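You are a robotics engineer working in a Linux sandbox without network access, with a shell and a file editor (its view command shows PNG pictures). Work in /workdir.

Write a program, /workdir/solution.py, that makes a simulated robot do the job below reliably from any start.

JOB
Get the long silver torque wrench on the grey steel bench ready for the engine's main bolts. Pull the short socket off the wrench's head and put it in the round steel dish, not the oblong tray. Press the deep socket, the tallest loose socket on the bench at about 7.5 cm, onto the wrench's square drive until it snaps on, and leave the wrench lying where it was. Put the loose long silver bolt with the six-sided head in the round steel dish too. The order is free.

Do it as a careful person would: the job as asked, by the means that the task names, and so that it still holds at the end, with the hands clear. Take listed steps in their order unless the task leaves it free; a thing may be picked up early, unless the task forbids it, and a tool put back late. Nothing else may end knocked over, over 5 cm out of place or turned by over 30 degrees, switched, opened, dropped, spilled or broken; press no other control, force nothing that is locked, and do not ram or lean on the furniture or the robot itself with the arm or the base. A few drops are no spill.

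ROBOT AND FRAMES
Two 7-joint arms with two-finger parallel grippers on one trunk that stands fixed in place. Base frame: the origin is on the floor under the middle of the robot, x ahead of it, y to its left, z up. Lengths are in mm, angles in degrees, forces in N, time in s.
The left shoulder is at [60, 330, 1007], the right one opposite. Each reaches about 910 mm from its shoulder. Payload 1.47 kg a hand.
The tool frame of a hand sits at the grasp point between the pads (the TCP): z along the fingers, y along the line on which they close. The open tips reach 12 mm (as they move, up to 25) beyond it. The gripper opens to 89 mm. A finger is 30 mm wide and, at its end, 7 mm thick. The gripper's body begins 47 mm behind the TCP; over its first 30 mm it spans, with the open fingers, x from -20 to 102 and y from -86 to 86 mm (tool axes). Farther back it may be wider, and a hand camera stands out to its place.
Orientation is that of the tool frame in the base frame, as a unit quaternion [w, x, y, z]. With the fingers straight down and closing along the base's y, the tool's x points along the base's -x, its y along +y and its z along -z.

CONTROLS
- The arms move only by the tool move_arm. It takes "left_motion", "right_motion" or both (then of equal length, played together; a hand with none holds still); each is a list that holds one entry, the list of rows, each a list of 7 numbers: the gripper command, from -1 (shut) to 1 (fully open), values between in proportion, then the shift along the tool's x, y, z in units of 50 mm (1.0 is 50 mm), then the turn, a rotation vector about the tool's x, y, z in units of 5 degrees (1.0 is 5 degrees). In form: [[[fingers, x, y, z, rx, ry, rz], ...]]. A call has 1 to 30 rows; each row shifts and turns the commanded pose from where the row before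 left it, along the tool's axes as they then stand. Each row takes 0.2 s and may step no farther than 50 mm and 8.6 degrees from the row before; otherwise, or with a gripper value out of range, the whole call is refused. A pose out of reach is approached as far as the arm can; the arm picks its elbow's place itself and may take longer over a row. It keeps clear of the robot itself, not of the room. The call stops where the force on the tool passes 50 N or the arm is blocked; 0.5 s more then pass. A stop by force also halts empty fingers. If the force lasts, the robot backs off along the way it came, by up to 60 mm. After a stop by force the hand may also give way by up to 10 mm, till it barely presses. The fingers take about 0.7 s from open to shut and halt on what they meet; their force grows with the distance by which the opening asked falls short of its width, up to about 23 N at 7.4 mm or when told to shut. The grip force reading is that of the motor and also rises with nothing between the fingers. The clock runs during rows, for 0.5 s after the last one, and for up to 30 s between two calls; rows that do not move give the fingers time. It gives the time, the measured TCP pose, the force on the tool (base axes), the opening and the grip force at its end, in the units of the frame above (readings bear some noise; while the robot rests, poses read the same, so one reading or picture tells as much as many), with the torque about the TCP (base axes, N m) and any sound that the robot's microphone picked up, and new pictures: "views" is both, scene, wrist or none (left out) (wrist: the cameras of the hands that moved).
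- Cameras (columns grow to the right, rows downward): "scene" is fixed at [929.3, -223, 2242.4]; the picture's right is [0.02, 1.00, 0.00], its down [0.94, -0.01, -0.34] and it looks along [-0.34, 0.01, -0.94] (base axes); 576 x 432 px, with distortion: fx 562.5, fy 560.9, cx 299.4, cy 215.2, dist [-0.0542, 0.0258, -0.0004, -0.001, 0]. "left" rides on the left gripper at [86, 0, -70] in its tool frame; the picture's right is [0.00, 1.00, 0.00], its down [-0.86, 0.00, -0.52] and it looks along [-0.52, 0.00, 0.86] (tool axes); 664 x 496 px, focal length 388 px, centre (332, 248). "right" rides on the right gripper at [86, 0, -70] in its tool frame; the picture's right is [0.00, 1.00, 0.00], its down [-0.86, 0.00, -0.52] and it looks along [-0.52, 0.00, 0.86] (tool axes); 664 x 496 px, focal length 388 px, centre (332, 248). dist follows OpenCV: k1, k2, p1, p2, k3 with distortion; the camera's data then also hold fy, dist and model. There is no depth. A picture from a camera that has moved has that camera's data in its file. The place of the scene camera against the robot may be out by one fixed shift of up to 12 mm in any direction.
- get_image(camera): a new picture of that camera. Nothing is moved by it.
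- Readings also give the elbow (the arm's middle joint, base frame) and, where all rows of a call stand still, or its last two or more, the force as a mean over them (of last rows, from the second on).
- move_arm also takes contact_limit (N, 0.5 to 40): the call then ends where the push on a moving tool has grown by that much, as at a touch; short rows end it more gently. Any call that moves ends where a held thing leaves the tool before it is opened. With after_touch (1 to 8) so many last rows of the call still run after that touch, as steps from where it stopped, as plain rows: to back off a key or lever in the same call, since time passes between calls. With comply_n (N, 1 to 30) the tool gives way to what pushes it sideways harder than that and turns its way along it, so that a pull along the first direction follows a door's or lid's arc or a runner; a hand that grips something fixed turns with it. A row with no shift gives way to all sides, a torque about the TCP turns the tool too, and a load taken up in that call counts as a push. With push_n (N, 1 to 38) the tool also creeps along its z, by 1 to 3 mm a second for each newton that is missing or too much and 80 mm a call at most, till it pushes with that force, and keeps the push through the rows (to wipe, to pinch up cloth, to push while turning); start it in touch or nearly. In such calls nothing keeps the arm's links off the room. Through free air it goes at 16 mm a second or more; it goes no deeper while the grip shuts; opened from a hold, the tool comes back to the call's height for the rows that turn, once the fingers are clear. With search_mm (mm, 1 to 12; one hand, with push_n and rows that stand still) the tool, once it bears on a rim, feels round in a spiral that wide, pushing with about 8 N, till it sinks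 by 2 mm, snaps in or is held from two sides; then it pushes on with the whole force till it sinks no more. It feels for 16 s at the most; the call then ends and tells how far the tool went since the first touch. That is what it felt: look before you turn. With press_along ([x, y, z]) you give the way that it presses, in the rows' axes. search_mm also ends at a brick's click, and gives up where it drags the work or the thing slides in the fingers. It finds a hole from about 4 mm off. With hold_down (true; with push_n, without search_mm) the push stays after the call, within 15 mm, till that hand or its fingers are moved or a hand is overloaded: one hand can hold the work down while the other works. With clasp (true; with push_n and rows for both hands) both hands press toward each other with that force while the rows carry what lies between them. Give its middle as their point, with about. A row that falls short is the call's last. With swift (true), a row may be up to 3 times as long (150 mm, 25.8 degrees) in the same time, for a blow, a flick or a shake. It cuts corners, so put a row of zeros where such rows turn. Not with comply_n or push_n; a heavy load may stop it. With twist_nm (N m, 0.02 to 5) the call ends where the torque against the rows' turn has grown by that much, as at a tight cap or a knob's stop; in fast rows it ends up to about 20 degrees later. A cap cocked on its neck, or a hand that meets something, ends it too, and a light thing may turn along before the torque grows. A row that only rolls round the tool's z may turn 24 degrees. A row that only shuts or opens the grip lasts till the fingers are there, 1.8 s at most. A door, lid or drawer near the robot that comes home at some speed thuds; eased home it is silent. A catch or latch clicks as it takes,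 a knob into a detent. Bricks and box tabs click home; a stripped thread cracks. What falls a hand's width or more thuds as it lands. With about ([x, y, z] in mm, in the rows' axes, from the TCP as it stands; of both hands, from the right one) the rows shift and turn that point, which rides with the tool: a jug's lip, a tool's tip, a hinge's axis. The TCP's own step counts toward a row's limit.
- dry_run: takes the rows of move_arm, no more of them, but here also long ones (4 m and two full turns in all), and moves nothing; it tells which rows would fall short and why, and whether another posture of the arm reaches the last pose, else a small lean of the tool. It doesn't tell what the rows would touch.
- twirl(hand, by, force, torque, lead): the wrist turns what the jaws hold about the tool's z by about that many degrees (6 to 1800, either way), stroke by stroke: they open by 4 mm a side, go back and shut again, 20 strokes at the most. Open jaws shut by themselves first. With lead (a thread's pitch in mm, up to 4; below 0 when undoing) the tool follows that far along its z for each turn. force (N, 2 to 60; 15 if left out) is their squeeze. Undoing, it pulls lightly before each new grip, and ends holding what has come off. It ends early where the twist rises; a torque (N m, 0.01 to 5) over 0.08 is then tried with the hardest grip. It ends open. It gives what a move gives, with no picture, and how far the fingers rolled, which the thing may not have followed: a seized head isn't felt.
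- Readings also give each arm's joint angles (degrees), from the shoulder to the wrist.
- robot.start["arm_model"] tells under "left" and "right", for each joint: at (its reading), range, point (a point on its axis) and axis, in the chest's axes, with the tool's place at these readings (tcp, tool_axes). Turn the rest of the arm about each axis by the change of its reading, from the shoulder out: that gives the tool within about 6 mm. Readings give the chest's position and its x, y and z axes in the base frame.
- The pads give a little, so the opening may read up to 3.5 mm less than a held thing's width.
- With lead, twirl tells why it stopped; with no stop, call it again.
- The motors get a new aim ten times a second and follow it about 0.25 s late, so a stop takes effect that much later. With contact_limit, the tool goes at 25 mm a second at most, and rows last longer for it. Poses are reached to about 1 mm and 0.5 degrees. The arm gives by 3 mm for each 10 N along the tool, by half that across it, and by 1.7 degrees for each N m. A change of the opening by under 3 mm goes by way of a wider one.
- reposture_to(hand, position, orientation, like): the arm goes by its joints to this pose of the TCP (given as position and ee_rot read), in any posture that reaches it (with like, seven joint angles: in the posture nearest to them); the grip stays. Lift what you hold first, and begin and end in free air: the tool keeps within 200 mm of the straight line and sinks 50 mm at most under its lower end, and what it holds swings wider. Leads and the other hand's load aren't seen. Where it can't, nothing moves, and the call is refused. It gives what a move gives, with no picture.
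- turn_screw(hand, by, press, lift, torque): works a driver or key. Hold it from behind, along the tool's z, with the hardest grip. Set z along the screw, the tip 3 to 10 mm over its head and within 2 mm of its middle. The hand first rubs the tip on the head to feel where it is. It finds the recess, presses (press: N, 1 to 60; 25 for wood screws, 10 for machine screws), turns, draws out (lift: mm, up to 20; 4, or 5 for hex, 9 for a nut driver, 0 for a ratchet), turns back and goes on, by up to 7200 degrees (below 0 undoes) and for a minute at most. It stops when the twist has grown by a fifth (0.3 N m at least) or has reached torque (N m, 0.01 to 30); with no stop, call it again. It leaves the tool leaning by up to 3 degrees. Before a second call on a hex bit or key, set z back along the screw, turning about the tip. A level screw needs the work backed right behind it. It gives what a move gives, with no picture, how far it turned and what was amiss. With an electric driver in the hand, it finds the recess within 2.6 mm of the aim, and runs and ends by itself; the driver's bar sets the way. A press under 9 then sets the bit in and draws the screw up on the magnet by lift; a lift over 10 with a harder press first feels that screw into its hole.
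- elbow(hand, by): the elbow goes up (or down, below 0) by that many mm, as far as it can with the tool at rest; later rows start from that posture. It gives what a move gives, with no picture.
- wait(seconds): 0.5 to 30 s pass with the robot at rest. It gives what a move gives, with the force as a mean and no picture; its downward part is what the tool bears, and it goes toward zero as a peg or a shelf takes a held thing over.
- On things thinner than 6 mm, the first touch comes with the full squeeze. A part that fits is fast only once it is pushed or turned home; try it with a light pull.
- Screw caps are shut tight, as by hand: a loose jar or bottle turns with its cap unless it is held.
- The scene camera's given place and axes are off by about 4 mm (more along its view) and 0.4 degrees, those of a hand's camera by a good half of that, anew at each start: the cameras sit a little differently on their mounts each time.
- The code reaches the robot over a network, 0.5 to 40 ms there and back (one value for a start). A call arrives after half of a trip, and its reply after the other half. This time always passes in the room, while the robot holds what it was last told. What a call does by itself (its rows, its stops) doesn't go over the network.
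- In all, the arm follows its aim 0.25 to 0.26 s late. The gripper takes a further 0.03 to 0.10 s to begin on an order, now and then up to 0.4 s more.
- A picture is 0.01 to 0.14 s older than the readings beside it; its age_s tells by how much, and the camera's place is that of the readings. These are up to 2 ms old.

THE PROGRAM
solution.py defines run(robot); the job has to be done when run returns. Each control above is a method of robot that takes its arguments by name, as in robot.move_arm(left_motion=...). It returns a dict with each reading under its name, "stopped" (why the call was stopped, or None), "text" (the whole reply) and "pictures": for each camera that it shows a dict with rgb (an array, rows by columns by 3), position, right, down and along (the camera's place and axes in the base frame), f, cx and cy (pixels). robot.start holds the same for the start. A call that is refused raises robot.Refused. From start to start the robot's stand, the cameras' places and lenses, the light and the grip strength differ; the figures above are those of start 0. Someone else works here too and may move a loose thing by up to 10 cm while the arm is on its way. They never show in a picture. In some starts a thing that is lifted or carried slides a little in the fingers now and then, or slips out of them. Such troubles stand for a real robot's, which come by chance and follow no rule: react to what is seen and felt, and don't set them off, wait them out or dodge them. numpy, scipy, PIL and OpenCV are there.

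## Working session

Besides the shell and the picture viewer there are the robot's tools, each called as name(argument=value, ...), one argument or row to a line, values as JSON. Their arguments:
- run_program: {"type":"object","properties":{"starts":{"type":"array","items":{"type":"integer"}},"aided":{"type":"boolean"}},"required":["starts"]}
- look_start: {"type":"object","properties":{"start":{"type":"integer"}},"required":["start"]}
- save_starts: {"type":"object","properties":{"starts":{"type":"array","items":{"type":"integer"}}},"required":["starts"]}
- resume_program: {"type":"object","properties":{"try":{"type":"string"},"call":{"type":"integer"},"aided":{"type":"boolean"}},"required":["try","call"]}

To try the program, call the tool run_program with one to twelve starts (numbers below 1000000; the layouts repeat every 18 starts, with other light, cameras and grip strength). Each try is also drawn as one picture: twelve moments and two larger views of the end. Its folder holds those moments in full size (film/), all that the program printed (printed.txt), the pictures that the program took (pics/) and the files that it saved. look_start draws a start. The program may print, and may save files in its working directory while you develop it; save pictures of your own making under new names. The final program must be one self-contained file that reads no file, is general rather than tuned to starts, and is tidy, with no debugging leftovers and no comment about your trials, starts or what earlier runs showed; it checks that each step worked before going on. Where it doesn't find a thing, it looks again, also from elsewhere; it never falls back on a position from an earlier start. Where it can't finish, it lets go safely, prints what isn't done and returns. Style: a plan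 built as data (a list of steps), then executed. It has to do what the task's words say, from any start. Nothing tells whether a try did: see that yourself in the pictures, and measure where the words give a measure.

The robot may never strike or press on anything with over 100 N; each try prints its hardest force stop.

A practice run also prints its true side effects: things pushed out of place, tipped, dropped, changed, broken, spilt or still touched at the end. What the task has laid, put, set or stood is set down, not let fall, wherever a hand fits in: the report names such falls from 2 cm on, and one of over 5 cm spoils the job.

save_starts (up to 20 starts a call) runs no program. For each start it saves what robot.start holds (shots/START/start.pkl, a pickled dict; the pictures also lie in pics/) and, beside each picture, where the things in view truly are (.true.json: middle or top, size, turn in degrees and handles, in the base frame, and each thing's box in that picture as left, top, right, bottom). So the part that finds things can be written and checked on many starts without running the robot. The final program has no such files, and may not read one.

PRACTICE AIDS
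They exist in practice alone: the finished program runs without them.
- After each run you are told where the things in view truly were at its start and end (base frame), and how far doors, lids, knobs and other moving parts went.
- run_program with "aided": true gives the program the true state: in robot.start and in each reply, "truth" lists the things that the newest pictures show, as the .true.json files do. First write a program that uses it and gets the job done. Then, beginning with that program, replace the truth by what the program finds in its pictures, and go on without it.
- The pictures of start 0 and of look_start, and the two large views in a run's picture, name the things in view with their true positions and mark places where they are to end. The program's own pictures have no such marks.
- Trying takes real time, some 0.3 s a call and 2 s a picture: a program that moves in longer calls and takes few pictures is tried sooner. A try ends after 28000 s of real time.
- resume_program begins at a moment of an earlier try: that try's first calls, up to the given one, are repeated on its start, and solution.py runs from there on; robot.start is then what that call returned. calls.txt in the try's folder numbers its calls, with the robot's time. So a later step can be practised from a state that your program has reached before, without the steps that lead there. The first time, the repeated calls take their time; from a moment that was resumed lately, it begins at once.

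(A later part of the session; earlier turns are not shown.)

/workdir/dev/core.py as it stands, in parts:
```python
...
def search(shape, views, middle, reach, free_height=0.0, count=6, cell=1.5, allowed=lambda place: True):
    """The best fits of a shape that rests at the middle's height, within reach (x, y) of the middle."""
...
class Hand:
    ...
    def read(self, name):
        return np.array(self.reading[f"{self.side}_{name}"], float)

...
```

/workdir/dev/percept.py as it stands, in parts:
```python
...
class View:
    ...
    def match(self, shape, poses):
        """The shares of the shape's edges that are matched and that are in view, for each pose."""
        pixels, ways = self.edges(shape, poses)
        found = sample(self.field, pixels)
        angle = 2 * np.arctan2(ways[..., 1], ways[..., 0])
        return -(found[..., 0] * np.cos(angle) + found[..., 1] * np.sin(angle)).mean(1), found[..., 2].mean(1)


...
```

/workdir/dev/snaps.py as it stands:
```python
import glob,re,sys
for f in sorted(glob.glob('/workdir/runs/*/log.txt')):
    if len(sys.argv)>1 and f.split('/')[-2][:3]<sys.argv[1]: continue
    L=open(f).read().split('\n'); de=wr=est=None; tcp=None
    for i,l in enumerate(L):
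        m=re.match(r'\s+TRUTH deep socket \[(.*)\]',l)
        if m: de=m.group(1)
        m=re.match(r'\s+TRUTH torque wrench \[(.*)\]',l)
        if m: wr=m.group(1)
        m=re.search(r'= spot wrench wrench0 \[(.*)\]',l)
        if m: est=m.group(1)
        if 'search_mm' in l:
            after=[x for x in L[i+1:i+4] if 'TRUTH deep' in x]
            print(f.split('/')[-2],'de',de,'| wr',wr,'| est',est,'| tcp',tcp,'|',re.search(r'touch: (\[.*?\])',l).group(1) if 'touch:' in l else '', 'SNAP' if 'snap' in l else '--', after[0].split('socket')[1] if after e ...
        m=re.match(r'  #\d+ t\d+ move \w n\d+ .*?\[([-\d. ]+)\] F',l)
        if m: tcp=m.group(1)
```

run_program(
  starts=[29,37,31,35,26,28,36,32],
  aided=true,
)

```text
start 29: the program ran to its end; ended at 299 s after 145 calls; force stops 0; side effects: none; picture: runs/020_start29/film.png
truly, at the start (base frame, mm): torque wrench middle [660.0, -253.0, 818.0], turned -90.0 degrees; spare main bolt middle [569.0, 362.0, 808.0], turned 0.0 degrees; steel parts dish middle [559.0, -315.0, 821.0], turned -90.0 degrees; deep socket middle [570.0, -180.0, 837.0], turned -90.0 degrees; socket middle [660.0, -100.0, 845.0], turned -90.0 degrees; torque setting grip middle [660.0, -491.0, 815.0], turned to 200.0 degrees (shut 0.0, open 300.0)
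truly, at the end (base frame, mm): torque wrench middle [665.0, -249.0, 818.0], turned -91.0 degrees; spare main bolt middle [543.0, -322.0, 822.0], turned -178.0 degrees; steel parts dish middle [559.0, -315.0, 821.0], turned -90.0 degrees; socket middle [595.0, -313.0, 834.0], turned -107.0 degrees; torque setting grip middle [662.0, -487.0, 815.0], turned to 200.1 degrees (shut 0.0, open 300.0); deep socket middle [667.0, -96.0, 862.0], turned -84.0 degrees
truly, parts that move: torque setting grip turns from 0 (shut) to 300 (open) degrees: 200 at the start, 200 to 200.2 on the way, 200.1 at the end; fastener drawer slides from 0 (shut) to 360 (open) mm: 0 at the start, 0 to 0 on the way, 0 at the end; gasket drawer slides from 0 (shut) to 360 (open) mm: 0 at the start, 0 to 0 on the way, 0 at the end; ratchet reverse lever turns from -25 (shut) to 25 (open) degrees: -25 at the start, -25 to -25 on the way, -25 at the end
Setback in 'put the short socket in the dish': the thing in the right hand slipped out
All done.

start 37: the program ran to its end; ended at 355 s after 166 calls; force stops 0; side effects: none; picture: runs/020_start37/film.png
truly, at the start (base frame, mm): torque wrench middle [660.0, -253.0, 818.0], turned -90.0 degrees; spare main bolt middle [569.0, 362.0, 808.0], turned 0.0 degrees; steel parts dish middle [559.0, -315.0, 821.0], turned -90.0 degrees; deep socket middle [570.0, -180.0, 837.0], turned -90.0 degrees; socket middle [660.0, -100.0, 845.0], turned -90.0 degrees
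truly, at the end (base frame, mm): torque wrench middle [665.0, -251.0, 818.0], turned -91.0 degrees; spare main bolt middle [541.0, -324.0, 822.0], turned -177.0 degrees; steel parts dish middle [559.0, -315.0, 821.0], turned -90.0 degrees; socket middle [591.0, -314.0, 834.0], turned -112.0 degrees; torque setting grip middle [663.0, -489.0, 815.0], turned to 200.1 degrees (shut 0.0, open 300.0); deep socket middle [667.0, -98.0, 862.0], turned -85.0 degrees
truly, parts that move: torque setting grip turns from 0 (shut) to 300 (open) degrees: 200 at the start, 200 to 200.3 on the way, 200.1 at the end; fastener drawer slides from 0 (shut) to 360 (open) mm: 0 at the start, 0 to 0 on the way, 0 at the end; gasket drawer slides from 0 (shut) to 360 (open) mm: 0 at the start, 0 to 0 on the way, 0 at the end
Setback in 'press the deep socket onto the drive': the deep socket did not snap on
Setback in 'put the bolt in the dish': the thing in the left hand slipped out
All done.

start 31: the program ran to its end; ended at 414 s after 217 calls; force stops 0; side effects: none; picture: runs/020_start31/film.png
truly, at the start (base frame, mm): torque wrench middle [660.0, -303.0, 818.0], turned -90.0 degrees; spare main bolt middle [569.0, 312.0, 808.0], turned 0.0 degrees; steel parts dish middle [559.0, -365.0, 821.0], turned -90.0 degrees; deep socket middle [570.0, -230.0, 837.0], turned -90.0 degrees; socket middle [660.0, -150.0, 845.0], turned -90.0 degrees
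truly, at the end (base frame, mm): torque wrench middle [669.0, -296.0, 818.0], turned -92.0 degrees; spare main bolt middle [557.0, -434.0, 822.0], turned 168.0 degrees; steel parts dish middle [574.0, -430.0, 821.0], turned -91.0 degrees; socket middle [616.0, -439.0, 826.0], turned -11.0 degrees; torque setting grip middle [662.0, -534.0, 815.0], turned to 200.3 degrees (shut 0.0, open 300.0); deep socket middle [673.0, -143.0, 862.0], turned -89.0 degrees
truly, parts that move: torque setting grip turns from 0 (shut) to 300 (open) degrees: 200 at the start, 200 to 200.4 on the way, 200.3 at the end; fastener drawer slides from 0 (shut) to 360 (open) mm: 0 at the start, 0 to 0 on the way, 0 at the end; gasket drawer slides from 0 (shut) to 360 (open) mm: 0 at the start, 0 to 0 on the way, 0 at the end; ratchet reverse lever turns from -25 (shut) to 25 (open) degrees: -25 at the start, -25 to -25 on the way, -25 at the end
Setback in 'pull the short socket off the wrench': the thing in the left hand slipped out
Setback in 'pull the short socket off the wrench': the thing in the left hand slipped out
Setback in 'put the short socket in the dish': the thing in the right hand slipped out
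Setback in 'put the short socket in the dish': the thing in the right hand slipped out
Setback in 'put the short socket in the dish': the thing in the right hand slipped out
Setback in 'put the bolt in the dish': the thing in the right hand slipped out
Setback in 'put the bolt in the dish': the thing in the right hand slipped out
All done.

start 35: the program ran to its end; ended at 249 s after 121 calls; force stops 0; side effects: none; picture: runs/020_start35/film.png
truly, at the start (base frame, mm): torque wrench middle [660.0, -303.0, 818.0], turned -90.0 degrees; spare main bolt middle [569.0, 312.0, 808.0], turned 0.0 degrees; steel parts dish middle [559.0, -365.0, 821.0], turned -90.0 degrees; deep socket middle [570.0, -230.0, 837.0], turned -90.0 degrees; socket middle [660.0, -150.0, 845.0], turned -90.0 degrees
truly, at the end (base frame, mm): torque wrench middle [665.0, -302.0, 818.0], turned -91.0 degrees; spare main bolt middle [545.0, -350.0, 822.0], turned -7.0 degrees; steel parts dish middle [559.0, -365.0, 821.0], turned -90.0 degrees; socket middle [590.0, -368.0, 834.0], turned -119.0 degrees; torque setting grip middle [662.0, -540.0, 815.0], turned to 200.2 degrees (shut 0.0, open 300.0); deep socket middle [668.0, -149.0, 862.0], turned -89.0 degrees
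truly, parts that move: torque setting grip turns from 0 (shut) to 300 (open) degrees: 200 at the start, 200 to 200.3 on the way, 200.2 at the end; fastener drawer slides from 0 (shut) to 360 (open) mm: 0 at the start, 0 to 0 on the way, 0 at the end; gasket drawer slides from 0 (shut) to 360 (open) mm: 0 at the start, 0 to 0 on the way, 0 at the end; ratchet reverse lever turns from -25 (shut) to 25 (open) degrees: -25 at the start, -25 to -25 on the way, -25 at the end
All done.

start 26: the program ran to its end; ended at 253 s after 119 calls; force stops 0; side effects: none; picture: runs/020_start26/film.png
truly, at the start (base frame, mm): torque wrench middle [660.0, -303.0, 818.0], turned -90.0 degrees; spare main bolt middle [569.0, 312.0, 808.0], turned 0.0 degrees; steel parts dish middle [559.0, -365.0, 821.0], turned -90.0 degrees; deep socket middle [570.0, -230.0, 837.0], turned -90.0 degrees; socket middle [660.0, -150.0, 845.0], turned -90.0 degrees
truly, at the end (base frame, mm): torque wrench middle [664.0, -300.0, 818.0], turned -90.0 degrees; spare main bolt middle [542.0, -378.0, 822.0], turned 175.0 degrees; steel parts dish middle [559.0, -365.0, 821.0], turned -90.0 degrees; socket middle [594.0, -367.0, 834.0], turned -118.0 degrees; torque setting grip middle [662.0, -538.0, 815.0], turned to 200.2 degrees (shut 0.0, open 300.0); deep socket middle [665.0, -147.0, 862.0], turned -89.0 degrees
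truly, parts that move: torque setting grip turns from 0 (shut) to 300 (open) degrees: 200 at the start, 200 to 200.3 on the way, 200.2 at the end; fastener drawer slides from 0 (shut) to 360 (open) mm: 0 at the start, 0 to 0 on the way, 0 at the end; gasket drawer slides from 0 (shut) to 360 (open) mm: 0 at the start, 0 to 0 on the way, 0 at the end
All done.

start 28: the program ran to its end; ended at 549 s after 272 calls; force stops 0; side effects: none; picture: runs/020_start28/film.png
truly, at the start (base frame, mm): torque wrench middle [660.0, -303.0, 818.0], turned -90.0 degrees; spare main bolt middle [569.0, 312.0, 808.0], turned 0.0 degrees; steel parts dish middle [559.0, -365.0, 821.0], turned -90.0 degrees; socket middle [660.0, -150.0, 845.0], turned -90.0 degrees; deep socket middle [570.0, -230.0, 837.0], turned -90.0 degrees
truly, at the end (base frame, mm): torque wrench middle [666.0, -300.0, 818.0], turned -91.0 degrees; spare main bolt middle [541.0, -375.0, 822.0], turned 177.0 degrees; steel parts dish middle [559.0, -365.0, 821.0], turned -90.0 degrees; socket middle [591.0, -368.0, 834.0], turned -119.0 degrees; torque setting grip middle [663.0, -538.0, 815.0], turned to 200.2 degrees (shut 0.0, open 300.0); deep socket middle [668.0, -147.0, 862.0], turned -96.0 degrees
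truly, parts that move: torque setting grip turns from 0 (shut) to 300 (open) degrees: 200 at the start, 200 to 200.3 on the way, 200.2 at the end; fastener drawer slides from 0 (shut) to 360 (open) mm: 0 at the start, 0 to 0 on the way, 0 at the end; gasket drawer slides from 0 (shut) to 360 (open) mm: 0 at the start, 0 to 0 on the way, 0 at the end
Setback in 'press the deep socket onto the drive': the thing in the right hand slipped out
Setback in 'press the deep socket onto the drive': the thing in the left hand slipped out
Setback in 'press the deep socket onto the drive': the thing in the left hand slipped out
Setback in 'press the deep socket onto the drive': the thing in the left hand slipped out
Setback in 'press the deep socket onto the drive': the deep socket hangs too low in the fingers
Setback in 'put the bolt in the dish': the thing in the right hand slipped out
All done.

start 36: the program ran to its end; ended at 338 s after 168 calls; force stops 0; side effects: none; picture: runs/020_start36/film.png
truly, at the start (base frame, mm): torque wrench middle [660.0, -353.0, 818.0], turned -90.0 degrees; spare main bolt middle [569.0, 262.0, 808.0], turned 0.0 degrees; steel parts dish middle [559.0, -415.0, 821.0], turned -90.0 degrees; deep socket middle [570.0, -280.0, 837.0], turned -90.0 degrees; socket middle [660.0, -200.0, 845.0], turned -90.0 degrees; torque setting grip middle [660.0, -591.0, 815.0], turned to 200.0 degrees (shut 0.0, open 300.0)
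truly, at the end (base frame, mm): torque wrench middle [664.0, -351.0, 818.0], turned -90.0 degrees; spare main bolt middle [541.0, -420.0, 822.0], turned -15.0 degrees; steel parts dish middle [559.0, -415.0, 821.0], turned -90.0 degrees; socket middle [593.0, -422.0, 834.0], turned -123.0 degrees; deep socket middle [665.0, -199.0, 862.0], turned -78.0 degrees; torque setting grip middle [662.0, -589.0, 815.0], turned to 200.2 degrees (shut 0.0, open 300.0)
truly, parts that move: torque setting grip turns from 0 (shut) to 300 (open) degrees: 200 at the start, 200 to 200.2 on the way, 200.2 at the end; fastener drawer slides from 0 (shut) to 360 (open) mm: 0 at the start, 0 to 0 on the way, 0 at the end; gasket drawer slides from 0 (shut) to 360 (open) mm: 0 at the start, 0 to 0 on the way, 0 at the end; ratchet reverse lever turns from -25 (shut) to 25 (open) degrees: -25 at the start, -25 to -25 on the way, -25 at the end
Setback in 'put the bolt in the dish': the thing in the right hand slipped out
Setback in 'put the bolt in the dish': the thing in the right hand slipped out
Setback in 'put the bolt in the dish': the thing in the right hand slipped out
Setback in 'put the bolt in the dish': the bolt is not seen under the hand
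All done.

start 32: the program ran to its end; ended at 260 s after 124 calls; force stops 0; side effects: none; picture: runs/020_start32/film.png
truly, at the start (base frame, mm): torque wrench middle [660.0, -303.0, 818.0], turned -90.0 degrees; spare main bolt middle [569.0, 312.0, 808.0], turned 0.0 degrees; steel parts dish middle [559.0, -365.0, 821.0], turned -90.0 degrees; deep socket middle [570.0, -230.0, 837.0], turned -90.0 degrees; torque setting grip middle [660.0, -541.0, 815.0], turned to 200.0 degrees (shut 0.0, open 300.0); socket middle [660.0, -150.0, 845.0], turned -90.0 degrees
truly, at the end (base frame, mm): torque wrench middle [665.0, -301.0, 818.0], turned -91.0 degrees; spare main bolt middle [547.0, -349.0, 822.0], turned -9.0 degrees; steel parts dish middle [559.0, -365.0, 821.0], turned -90.0 degrees; socket middle [592.0, -369.0, 834.0], turned -117.0 degrees; torque setting grip middle [662.0, -539.0, 815.0], turned to 200.1 degrees (shut 0.0, open 300.0); deep socket middle [666.0, -148.0, 862.0], turned -88.0 degrees
truly, parts that move: torque setting grip turns from 0 (shut) to 300 (open) degrees: 200 at the start, 200 to 200.2 on the way, 200.1 at the end; fastener drawer slides from 0 (shut) to 360 (open) mm: 0 at the start, 0 to 0 on the way, 0 at the end; gasket drawer slides from 0 (shut) to 360 (open) mm: 0 at the start, 0 to 0 on the way, 0 at the end; ratchet reverse lever turns from -25 (shut) to 25 (open) degrees: -25 at the start, -25 to -25 on the way, -25 at the end
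All done.
```

```bash
cd /workdir && cat > dev/falls.py <<'E'
import glob,re,sys,numpy as np
rows=[]
for f in sorted(glob.glob('/workdir/runs/*/log.txt')):
    run=f.split('/')[-2]
    if run[:3]<sys.argv[1]: continue
    L=open(f).read().split('\n'); name=None; T={}
    for i,l in enumerate(L):
        m=re.match(r'> pick_up (\w+)',l)
        if m: name={'short':'socket','deep':'deep socket','bolt':'spare main bolt'}[m.group(1)]
        if l.startswith('> pull_off'): name='socket'
        m=re.match(r'\s+TRUTH (.*) \[(.*)\]',l)
        if m: T[m.group(1)]=np.array(m.group(2).split(),float)
        if 'left the tool' in l:
            tcp=np.array(re.search(r'\[([-\d. ]+)\] F',l).group(1).split(),float); t=T[name]
            for k in L[i+1:]:
                if k.startswith(('> pick_up','> pull_off')): break
                m=re.match(r'\s+TRUTH %s \[(.*)\]'%name,k)
                if m: t=np.array(m.group(1).split(),float)
            w=T['torque wrench']; d=T['steel parts dish']
            rows.append('%s #%s %s tcp(%.0f,%.0f,%.0f)->(%.0f,%.0f,%.0f t%.0f)'%(run[1:3]+'/'+run[9:],l.split()[0][1:],name[:2],*tcp,*t[:3],t[4]))
for i in range(0,len(rows),2): print(' | '.join(rows[i:i+2]))
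E
python3 dev/falls.py 016; python3 dev/snaps.py 019 | awk -F'|' '{print $1,$5}' | grep -v " 863 "; grep -B14 -A12 "^! confirm" runs/020_start36/log.txt | cut -c1-130 | grep -v image
```

```text
16/1 #116 sp tcp(584,-10,859)->(603,36,808 t86) | 16/1 #129 sp tcp(591,-7,858)->(602,30,808 t86)
16/1 #143 sp tcp(574,-118,861)->(591,-42,808 t86) | 16/1 #157 sp tcp(575,-102,859)->(596,-48,808 t87)
16/20 #219 sp tcp(563,187,861)->(560,278,808 t87) | 16/4 #88 so tcp(592,-266,900)->(592,-190,820 t0)
17/20 #62 de tcp(613,-194,938)->(568,-221,837 t0) | 17/21 #105 sp tcp(557,-61,861)->(547,23,808 t86)
17/23 #85 so tcp(592,-314,914)->(556,-276,813 t84) | 17/23 #146 so tcp(594,-368,906)->(597,-374,826 t90)
17/23 #177 sp tcp(556,-124,859)->(577,-49,808 t86) | 19/26 #38 so tcp(642,-105,908)->(666,-148,846 t0)
19/26 #85 de tcp(623,-185,900)->(604,-203,837 t0) | 19/26 #143 sp tcp(560,99,860)->(572,172,808 t86)
19/28 #61 de tcp(614,-189,901)->(594,-187,813 t90) | 19/28 #92 de tcp(600,28,950)->(581,79,837 t0)
19/29 #37 so tcp(590,40,969)->(565,49,812 t90) | 19/29 #84 so tcp(587,-222,904)->(556,-146,812 t90)
19/31 #86 so tcp(596,-212,867)->(603,-184,812 t90) | 19/31 #119 so tcp(593,-83,857)->(592,-32,812 t90)
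19/31 #132 so tcp(596,-121,862)->(593,-63,812 t90) | 19/31 #146 so tcp(595,-188,857)->(573,-130,813 t90)
19/31 #160 so tcp(593,-368,904)->(601,-354,834 t0) | 19/31 #181 sp tcp(568,220,861)->(571,303,808 t86)
19/31 #197 sp tcp(569,227,862)->(575,310,808 t86) | 19/35 #62 de tcp(620,-190,900)->(605,-203,837 t0)
19/35 #99 so tcp(600,-177,864)->(609,-144,812 t90) | 19/35 #118 so tcp(593,-292,910)->(599,-359,826 t90)
19/35 #142 sp tcp(565,158,861)->(563,239,808 t86) | 19/36 #104 sp tcp(569,188,862)->(569,272,808 t86)
19/36 #120 sp tcp(552,-160,861)->(564,-87,808 t87) | 19/37 #97 de tcp(580,-49,901)->(579,-35,813 t90)
19/37 #128 de tcp(621,-62,903)->(616,-62,837 t0) | 19/37 #169 so tcp(606,-259,913)->(603,-199,820 t0)
19/37 #182 so tcp(605,-249,913)->(602,-200,820 t0) | 19/37 #196 so tcp(605,-272,913)->(601,-221,820 t0)
19/37 #210 so tcp(605,-283,913)->(594,-188,812 t90) | 19/37 #435 sp tcp(590,-342,854)->(602,-351,822 t86)
20/28 #61 de tcp(620,-186,901)->(634,-171,813 t90) | 20/28 #91 de tcp(573,69,865)->(574,62,813 t90)
20/28 #107 de tcp(569,70,898)->(577,66,813 t90) | 20/28 #160 de tcp(570,70,908)->(582,55,837 t0)
20/28 #240 sp tcp(566,166,861)->(565,254,808 t86) | 20/29 #84 so tcp(593,-15,867)->(594,40,820 t0)
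20/31 #38 so tcp(639,-102,907)->(667,-148,846 t0) | 20/31 #64 so tcp(602,-30,866)->(634,-36,812 t90)
20/31 #112 so tcp(627,-154,932)->(598,-124,812 t90) | 20/31 #125 so tcp(600,-184,859)->(606,-138,812 t90)
20/31 #138 so tcp(605,-211,861)->(639,-170,812 t90) | 20/31 #175 sp tcp(565,-296,900)->(566,-208,808 t86)
20/31 #191 sp tcp(560,-427,860)->(565,-421,822 t86) | 20/36 #106 sp tcp(554,-257,873)->(551,-173,808 t86)
20/36 #120 sp tcp(546,-335,904)->(582,-260,808 t87) | 20/36 #133 sp tcp(573,-313,882)->(532,-296,808 t87)
20/37 #135 sp tcp(585,124,856)->(597,193,808 t86)
019_start26 de 667 -148 874 -89 0   [5.1, -1.3, -12.6] SNAP  [672 -149 862 -89 0]
019_start37 de 667 -99 874 -89 0   [4.2, 3.0, -0.5] --  [672 -96 874 -87 1]
019_start37 de 668 -98 874 -156 0   [1.6, 1.0, -12.4] SNAP  [669 -98 862 -156 0]
020_start31 de 669 -150 874 -89 0   [1.1, 1.9, -12.4] SNAP  [670 -148 862 -89 0]
020_start37 de 664 -100 874 -84 0   [5.5, -3.8, -0.3] --  [669 -103 874 -84 0]
> locate bolt
  #138 t285 move r n5  [535.8 -314.8 965.8] F[-0.4 0.5 0.0] w88.9 g0 [-13 -16 15 146 11 18 -8] 
     best bolt0 [533.0 -297.7 800.1 302.2] 0.75 | next bolt0 [679.9 -491.1 800.1 263.3] 0.34
   = spot bolt bolt0 [533.0 -297.7 800.1 302.2] 0.75
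  #140 t288 move r n5  [451.7 -301.3 965.3] F[-0.1 0.3 -0.2] w88.9 g0 [-6 -35 12 160 16 24 -11] 
     best bolt0 [533.2 -298.2 800.1 302.4] 0.79 | next bolt0 [496.4 -355.5 800.1 270.2] 0.55
   = spot bolt bolt0 [533.2 -298.2 800.1 302.4] 0.79
> pick_up bolt right [302 0] w10 a32 room 18
  #142 t293 move r n12  [535.6 -303.4 885.7] F[0.2 -0.1 -0.1] w32.4 g0 [-35 9 40 123 -8 51 66] 
> confirm bolt
     fit confirm bolt0 [532.0 -295.6 800.1 302.6] 0.36
! confirm: the bolt is not seen under the hand
! pick_up: the bolt is not seen under the hand
! stow: the bolt is not seen under the hand
> clear_hands
  #144 t294 move r n5  [535.0 -304.0 970.2] F[-0.3 0.4 0.4] w32.4 g0 [-36 1 40 115 -1 64 61] 
  #145 t297 repo r n0  [459.9 -419.5 1096.9] F[-0.4 0.0 -0.4] w32.4 g0 [-17 -36 1 139 12 47 -22] 
   = bench 800.1
> in_dish bolt
> locate dish
  #146 t299 move r n6  [522.1 -408.5 966.9] F[0.8 -0.2 -0.6] w89.0 g0 [-21 -17 12 147 9 18 -7] 
     best dish0 [559.6 -415.4 800.1 0.0] 0.83 | next dish0 [567.7 -432.9 800.1 0.0] 0.39
   = spot dish dish0 [559.6 -415.4 800.1 0.0] 0.83
```

```bash
cd /workdir; cat dev/mk.sh; wc -l dev/p1.py dev/p2.py dev/core.py solution.py; cat dev/p1.py
```

```text
#!/bin/bash
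cd /workdir; cat dev/p1.py dev/p2.py > dev/core.py; cat dev/core.py dev/hooks.py $1 > solution.py; python3 -c "import solution" && rm -f log.txt
   349 dev/p1.py
   695 dev/p2.py
  1044 dev/core.py
  1118 solution.py
  3206 total
"""Readies a torque wrench: swaps its short socket for the deep one, and puts the short socket and a bolt in the dish.

Things are found by fitting outlines of their shapes to the edges in the hand cameras' pictures. Each step of
the plan looks first, acts if it is not yet done, and then looks again. Lengths are in mm, angles in degrees.
"""
import copy
import itertools
import math
from dataclasses import dataclass
from typing import Callable, NamedTuple

import cv2
import numpy as np
import scipy.fft
import scipy.ndimage
from scipy.spatial.transform import Rotation

# The robot
UP = np.array([0.0, 0.0, 1.0])
SHOULDER = np.array([60.0, 330.0, 1007.0])
ARM_LENGTH, WRIST_OFFSET, HAND_LENGTH, MOST_TWIST = 640.0, 76.0, 247.0, 145.0
EASY_REACH, UPRIGHT_REACH, CAMERA_REACH, FULL_REACH = 650.0, 695.0, 790.0, 840.0
OPEN, FINGER_TIP, FINGER_WIDTH = 89.0, 25.0, 30.0
CAMERA_PLACE, CAMERA_TILT = np.array([86.0, 0.0, -70.0]), 31.2
CAMERA_AXES = Rotation.from_euler("y", -CAMERA_TILT, degrees=True).apply([[0, 1, 0], [-1, 0, 0], [0, 0, 1]])

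# The parts
SHORT, DEEP, BOLT, DISH, WRENCH = "short socket", "deep socket", "bolt", "dish", "wrench"
LENGTH = {SHORT: 40.0, DEEP: 75.0}
WIDTH = {SHORT: 25.4, DEEP: 25.4, BOLT: 10.5}
SOCKET_RADIUS = 12.7
DISH_RADIUS, DISH_WALL, DISH_HEIGHT, DISH_FLOOR = 74.5, 16.0, 42.0, 14.0
SEAT_HEIGHT, DRIVE_HEIGHT, SHAFT_HEIGHT = 24.5, 37.0, 25.0

# The way of working
CLOSE_LOOK, WIDE_LOOK = 270.0, 400.0
SLIDE_ROOM, HEAD_ROOM, SIDE_ROOM = 30.0, 6.0, 7.0
HOLD_DISTANCE, PULL_PITCH, TIP_PITCH = 130.0, 44.0, -8.0
HOLD_FORCE, PRESS_FORCE, TUG_FORCE = 30.0, 25.0, 4.0
DISH_OFFSET = {SHORT: 34.0, BOLT: 16.0}
WEAK_MATCH, FAIR_MATCH, GOOD_MATCH = 0.38, 0.48, 0.58
MOST_ATTEMPTS, MOST_SETBACKS = 25, 6


class Setback(Exception):
    """An attempt went wrong; the step may be tried again."""


class Slip(Setback):
    """A carried thing left the fingers."""


class Grasp(NamedTuple):
    """A way to take a thing: its width between the pads, their opening before, and how awkward it is."""
    hand: "Hand"
    position: np.ndarray
    attitude: tuple
    width: float
    aperture: float
    cost: float = 0.0


class Load(NamedTuple):
    """What a hand carries, with the corners of its box in the tool's frame."""
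    hand: "Hand"
    name: str
    corners: np.ndarray

    @property
    def hang(self):
        return -(self.corners @ self.hand.axes[2]).min()


# ---------------------------------------------------------------------------------------------------- geometry

def spin(axis, degrees):
    return Rotation.from_euler(axis, degrees, degrees=True).as_matrix()


def heading(degrees):
    return spin("z", degrees)[:, 0]


def bearing(vector):
    return math.degrees(math.atan2(vector[1], vector[0]))


def apart(a, b):
    return math.hypot(a[0] - b[0], a[1] - b[1])


def wrapped(degrees, period=360):
    return (degrees + period / 2) % period - period / 2


def at_height(place, height):
    return np.array([place[0], place[1], height])


def lattice(*values):
    return np.array(list(itertools.product(*values)), float)


def tool_axes(facing, pitch=0.0):
    """Fingers down with the camera's side toward the given bearing, then tipped that way by the pitch."""
    return spin("z", facing) @ np.diag([1.0, -1.0, -1.0]) @ spin("y", pitch)


def gripper_points(aperture):
    """Points on the fingers, their links and the body, in the tool's frame."""
    fingers = [[x, side * (aperture / 2 + y), z] for x in (-15, 0, 15) for side in (-1, 1)
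               for y, z in ((0, FINGER_TIP), (8, FINGER_TIP), (14, -5), (28, -25), (40, -36))]
    links = lattice((-20, 0, 20), np.linspace(-1, 1, 11) * (70 + 0.18 * aperture), [-47])
    return np.vstack([fingers, links, lattice(np.linspace(36, 102, 5), np.linspace(-55, 55, 7), [-47])])


# ------------------------------------------------------------------------------------------------------ shapes
# An edge is a point, a direction and a signed radius, which makes it the visible side of a round bar.

def line(start, end, gap=3.0, radius=0.0):
    start, way = np.array(start, float), np.subtract(end, start)
    length = np.linalg.norm(way)
    count = max(2, round(length / gap))
    return [[*(start + way * (i + 0.5) / count), *(way / length), radius] for i in range(count)]


def bar(start, end, radius, gap=3.0):
    return line(start, end, gap, radius) + line(start, end, gap, -radius)


def both_sides(start, end, gap=3.0):
    return line(start, end, gap) + line(np.multiply(start, [1, -1, 1]), np.multiply(end, [1, -1, 1]), gap)


def ring(radius, height, count, first=0, last=360):
    angles = np.radians(first + (last - first) * (np.arange(count) + 0.5) / count)
    return [[radius * math.cos(a), radius * math.sin(a), height, -math.sin(a), math.cos(a), 0, 0] for a in angles]


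def moved(edges, axes, origin):
    """The edges as given in another frame, whose axes are the rows of a matrix."""
    edges = np.array(edges)
    return np.c_[(edges[:, :3] - origin) @ np.transpose(axes), edges[:, 3:6] @ np.transpose(axes), edges[:, 6]]


@dataclass(frozen=True, eq=False)
class Shape:
    """A thing's outline over the surface that it rests on, the room that it takes, and where to grasp it."""
    edges: np.ndarray
    level: float = 0.0
    yaws: range = range(1)
    span: tuple = (0.0, 0.0)
    radius: float = 0.0
    height: float = 0.0
    flips: tuple = (0,)
    grasp: tuple = (0.0, 0.0)
    taper: float = 0.0


def standing_socket(length):
    edges = ring(SOCKET_RADIUS, length, 40) + ring(9.2, length, 20) + bar([0, 0, 10], [0, 0, length], SOCKET_RADIUS, 4)
    return Shape(np.array(edges), length, radius=SOCKET_RADIUS, height=length, grasp=(0, length - 20))


def lying_socket(length):
    """The drive end, with its groove, lies toward +x."""
    half, middle = length / 2, SOCKET_RADIUS
    edges = [bar([start, 0, middle], [end, 0, middle], radius, length / 22)
             for start, end, radius in ((-half, half - 16, 12.3), (half - 12, half - 1, 11.3))]
    for x, radius in ((-half, 12), (-half + 0.5, 12), (half, 11), (half - 7, 11.4), (half - 8.8, 11.4)):
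        edges.append(moved(ring(radius, 0, 12, 25, 155), [[0, 0, 1], [1, 0, 0], [0, 1, 0]], [0, -middle, -x]))
    return Shape(np.vstack(edges), 16, range(0, 360, 5), (middle - half, half - middle), middle, 2 * middle, (0, 180))


STANDING = {name: standing_socket(length) for name, length in LENGTH.items()}
LYING = {name: lying_socket(length) for name, length in LENGTH.items()}
DISH_SHAPE = Shape(np.array(ring(DISH_RADIUS, 41, 120)), 41, radius=DISH_RADIUS, height=DISH_HEIGHT)
BOLT_SHAPE = Shape(np.array(
    bar([-45, 0, 5.5], [28, 0, 10], 5.1, 3.5) + bar([33, 0, 10], [42, 0, 10.5], 8.3, 0.8)
    + line([-46.3, -4, 7], [-46.3, 4, 7], 1) + line([-21.3, -4, 11], [-21.3, 4, 11], 1)
    + both_sides([29.3, 5.5, 11], [29.3, 9.5, 11], 0.7) + line([43, -7, 13], [43, 7, 13], 1.3)
), 9, range(0, 360, 5), (-36, 34), 10, 21, grasp=(6, 0))
WRENCH_SHAPE = Shape(np.array(
    ring(19.2, 24, 40) + ring(21.5, 21, 24, 60, 300) + both_sides([16, 15.5, 22], [48, 10.4, 22])
    + line([48.5, -9, 22], [48.5, 9, 22]) + bar([51, 0, 15], [68, 0, 15], 9.2)
    + bar([72, 0, 15], [120, 0, 15], 11, 5)), 20, range(0, 360, 4), (0, 445), 22, DRIVE_HEIGHT, taper=10)
DRIVE_SHAPE = Shape(np.vstack([
    moved(line([6.3, -5, DRIVE_HEIGHT], [6.3, 5, DRIVE_HEIGHT], 1), spin("z", turn), 0) for turn in range(0, 360, 90)
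]), DRIVE_HEIGHT, range(0, 90, 6))
SHAPES = {
    WRENCH: [WRENCH_SHAPE], DISH: [DISH_SHAPE], BOLT: [BOLT_SHAPE],
    DEEP: [STANDING[DEEP], LYING[DEEP]], SHORT: [STANDING[SHORT], LYING[SHORT]],
}
OPEN_FINGERS = Shape(moved(
    both_sides([-11, 45, 10.5], [11, 45, 10.5], 1) + both_sides([-14.5, 45, 7], [-14.5, 45, -18], 1)
    + both_sides([15, 53, 10], [15, 53, -5], 1) + both_sides([15, 48, 10.5], [15, 52, 10.5], 0.5),
    CAMERA_AXES, CAMERA_PLACE))


@dataclass
class Thing:
    """A shape at a pose: x, y, the height of the surface under it, and its yaw."""
    shape: Shape
    pose: np.ndarray
    match: float = 0.0

    @property
    def place(self):
        return self.pose[:3]

    @property
    def top(self):
        return self.pose[2] + self.shape.height

    def distance(self, points):
        """How far each point is from the thing's footprint, seen from above."""
        local = (np.atleast_2d(points)[:, :2] - self.pose[:2]) @ spin("z", self.pose[3])[:2, :2]
        along = np.clip(local[:, 0], *self.shape.span)
        radius = self.shape.radius - np.interp(along, (0, 50), (0, self.shape.taper))
        return np.hypot(local[:, 0] - along, local[:, 1]) - radius

    def corners(self, margin=0.0):
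        """Points along the edges of the box round the thing."""
        (back, front), radius = self.shape.span, self.shape.radius + margin
        box = lattice(np.linspace(back - radius, front + radius, 5), (-radius, radius), (0, self.shape.height + margin))
        return self.place + box @ spin("z", self.pose[3]).T


# ---------------------------------------------------------------------------------------------------- pictures

def edge_field(rgb):
    """Each pixel's edge in brightness or hue (0 to 1), its direction doubled so that the two sides count alike."""
    light = cv2.GaussianBlur(np.log(rgb.astype(np.float32) + 25), (0, 0), 0.7)
    layers = np.dstack([light.mean(2), 3 * cv2.GaussianBlur(light[..., 0] - light[..., 2], (0, 0), 0.7)])
    slopes = (cv2.Sobel(layers, cv2.CV_32F, 1, 0) + 1j * cv2.Sobel(layers, cv2.CV_32F, 0, 1)) / 8
    field = np.sum(slopes ** 2, 2) / (np.sum(np.abs(slopes) ** 2, 2) + 0.02 ** 2)
    return cv2.GaussianBlur(np.dstack([field.real, field.imag]).astype(np.float32), (0, 0), 0.6)


class View:
    """A picture's edges, with the place and the axes (right, down, along) of its camera."""

    def __init__(self, picture, place, axes):
        self.place, self.axes = np.array(place, float), np.array(axes, float)
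        self.focus, self.middle = picture["f"], np.array([picture["cx"], picture["cy"]]) - 0.5
        self.edges = edge_field(picture["rgb"])
        self.clear = np.ones(self.edges.shape[:2], np.float32)

    def project(self, points):
        local = (points - self.place) @ self.axes.T
        return self.middle + self.focus * local[..., :2] / np.maximum(local[..., 2:], 1)

    def without(self, bodies):
        """This view with some bodies, each given by its corners, blanked out."""
        view = copy.copy(self)
        view.clear = self.clear.copy()
        for corners in bodies:
            cv2.fillConvexPoly(view.clear, cv2.convexHull(self.project(corners).astype(np.int32)), 0)
        view.edges = self.edges * view.clear[..., None]
        return view

    def sample(self, pixels):
        """The edge field at these pixels, and whether each of them is in view."""
        pixels = pixels.astype(np.float32)
        edges, clear = (cv2.remap(layer, pixels, None, cv2.INTER_LINEAR) for layer in (self.edges, self.clear))
        return edges[..., 0] + 1j * edges[..., 1], clear

    def compare(self, shape, poses):
        """The shares of the shape's outline that are matched and that are in view, for each pose."""
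        turns = Rotation.from_euler("z", -poses[:, 3:], degrees=True).as_matrix()
        points, ways = shape.edges[:, :3] @ turns + poses[:, None, :3], shape.edges[:, 3:6] @ turns
        sight = points - self.place
        aside = np.cross(ways, sight)
        size = np.linalg.norm(aside, axis=2) + 1e-9
        points = points + aside * (shape.edges[:, 6] / size)[..., None]
        weights = size / np.linalg.norm(sight, axis=2)
        pixels = self.project(points)
        drawn = self.project(points + ways) - pixels
        edges, clear = self.sample(pixels)
        agreement = -(edges * np.exp(-2j * np.arctan2(drawn[..., 1], drawn[..., 0]))).real
        return np.average(agreement, 1, weights), np.average(clear, 1, weights)

    def plan(self, points):
        """The edge field at a level grid of points, with its directions as they lie on that level."""
        pixels = self.project(points)
        edges, clear = self.sample(pixels)
        along_x, along_y = np.gradient(pixels[..., 0] + 1j * pixels[..., 1], axis=(0, 1))
        slope = np.conj(np.sqrt(edges))
        return np.abs(edges) * np.exp(2j * np.arctan2((slope * along_y).real, (slope * along_x).real)), clear


def rate(shape, poses, views):
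    """How well the shape matches at each pose, from 0 to 1; a mostly hidden shape cannot rate high."""
    matched, seen = np.sum([view.compare(shape, poses) for view in views], axis=0)
    return matched / np.maximum(seen, 0.75)


def best_of(shape, poses, views):
    ratings = np.concatenate([rate(shape, part, views) for part in np.array_split(poses, len(poses) // 1000 + 1)])
    return Thing(shape, poses[ratings.argmax()], float(ratings.max()))


def refine(shape, pose, views, steps):
    """The best fit within some four steps of the pose; a step of zero keeps that coordinate."""
    offsets = lattice(*[step * np.array([0, -1, 1, -2, 2]) if step else [0] for step in steps])
    for scale in (1, 1 / 2, 1 / 4, 1 / 8):
        found = best_of(shape, pose + offsets * scale, views)
        pose = found.pose
    return found


def search(shape, views, middle, reach, free_height=0.0, count=6, cell=1.5, allowed=lambda place: True):
    """The best fits of a shape that rests at the middle's height, within reach (x, y) of the middle."""
    level = shape.edges[np.abs(shape.edges[:, 5]) < 0.5]
    ways = level[:, 3] + 1j * level[:, 4]
    spots = (level[:, 0] + 1j * level[:, 1] + 1j * ways * level[:, 6]) / cell
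    margin = int(np.abs(spots).max()) + 2
    size = np.array([scipy.fft.next_fast_len(int(2 * half / cell) + 2 * margin) for half in reach])
    grid = middle[:3] + np.dstack([*(np.indices(size) - size[:, None, None] / 2) * cell, np.zeros(size)])
    edges, seen = (sum(parts) for parts in zip(*(view.plan(grid + shape.level * UP) for view in views)))
    spectrum = scipy.fft.fft2((edges / np.maximum(seen, 1)).astype(np.complex64))
    best, best_yaw = np.full(size, -np.inf), np.zeros(size)
    for yaw in shape.yaws:
        turn = np.exp(1j * math.radians(yaw))
        cells = np.round(spots * turn)
        stamp = np.zeros(size, np.complex64)
        np.add.at(stamp, (cells.real.astype(int), cells.imag.astype(int)), -(ways * turn) ** 2)
        fit = scipy.fft.ifft2(spectrum * np.conj(scipy.fft.fft2(stamp))).real
        best_yaw[fit > best] = yaw
        best = np.maximum(best, fit)
    peaks = np.argwhere((best == scipy.ndimage.maximum_filter(best, 7))[margin:-margin, margin:-margin]) + margin
    peaks = (peak for peak in sorted(map(tuple, peaks), key=lambda peak: -best[peak]) if allowed(grid[peak]))
    steps = [1, 1, free_height / 4, 1.5 if len(shape.yaws) > 1 else 0]
    return [refine(shape, np.r_[grid[peak], best_yaw[peak] + flip], views, steps)
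            for peak in itertools.islice(peaks, count) for flip in shape.flips]


def best_match(things):
    return max(things, key=lambda thing: thing.match, default=None)


def camera_mount(picture):
    """How a hand camera sits off its given place (shift and roll), from where it shows the open fingers."""
    views = [View(picture, np.zeros(3), np.eye(3))]
    across = np.arange(-8, 8.1, 0.5)
    rough = best_of(OPEN_FINGERS, lattice(across, across, across[::2], [0]), views)
    return refine(OPEN_FINGERS, rough.pose, views, [0.4, 0.4, 0.8, 0.3])
```

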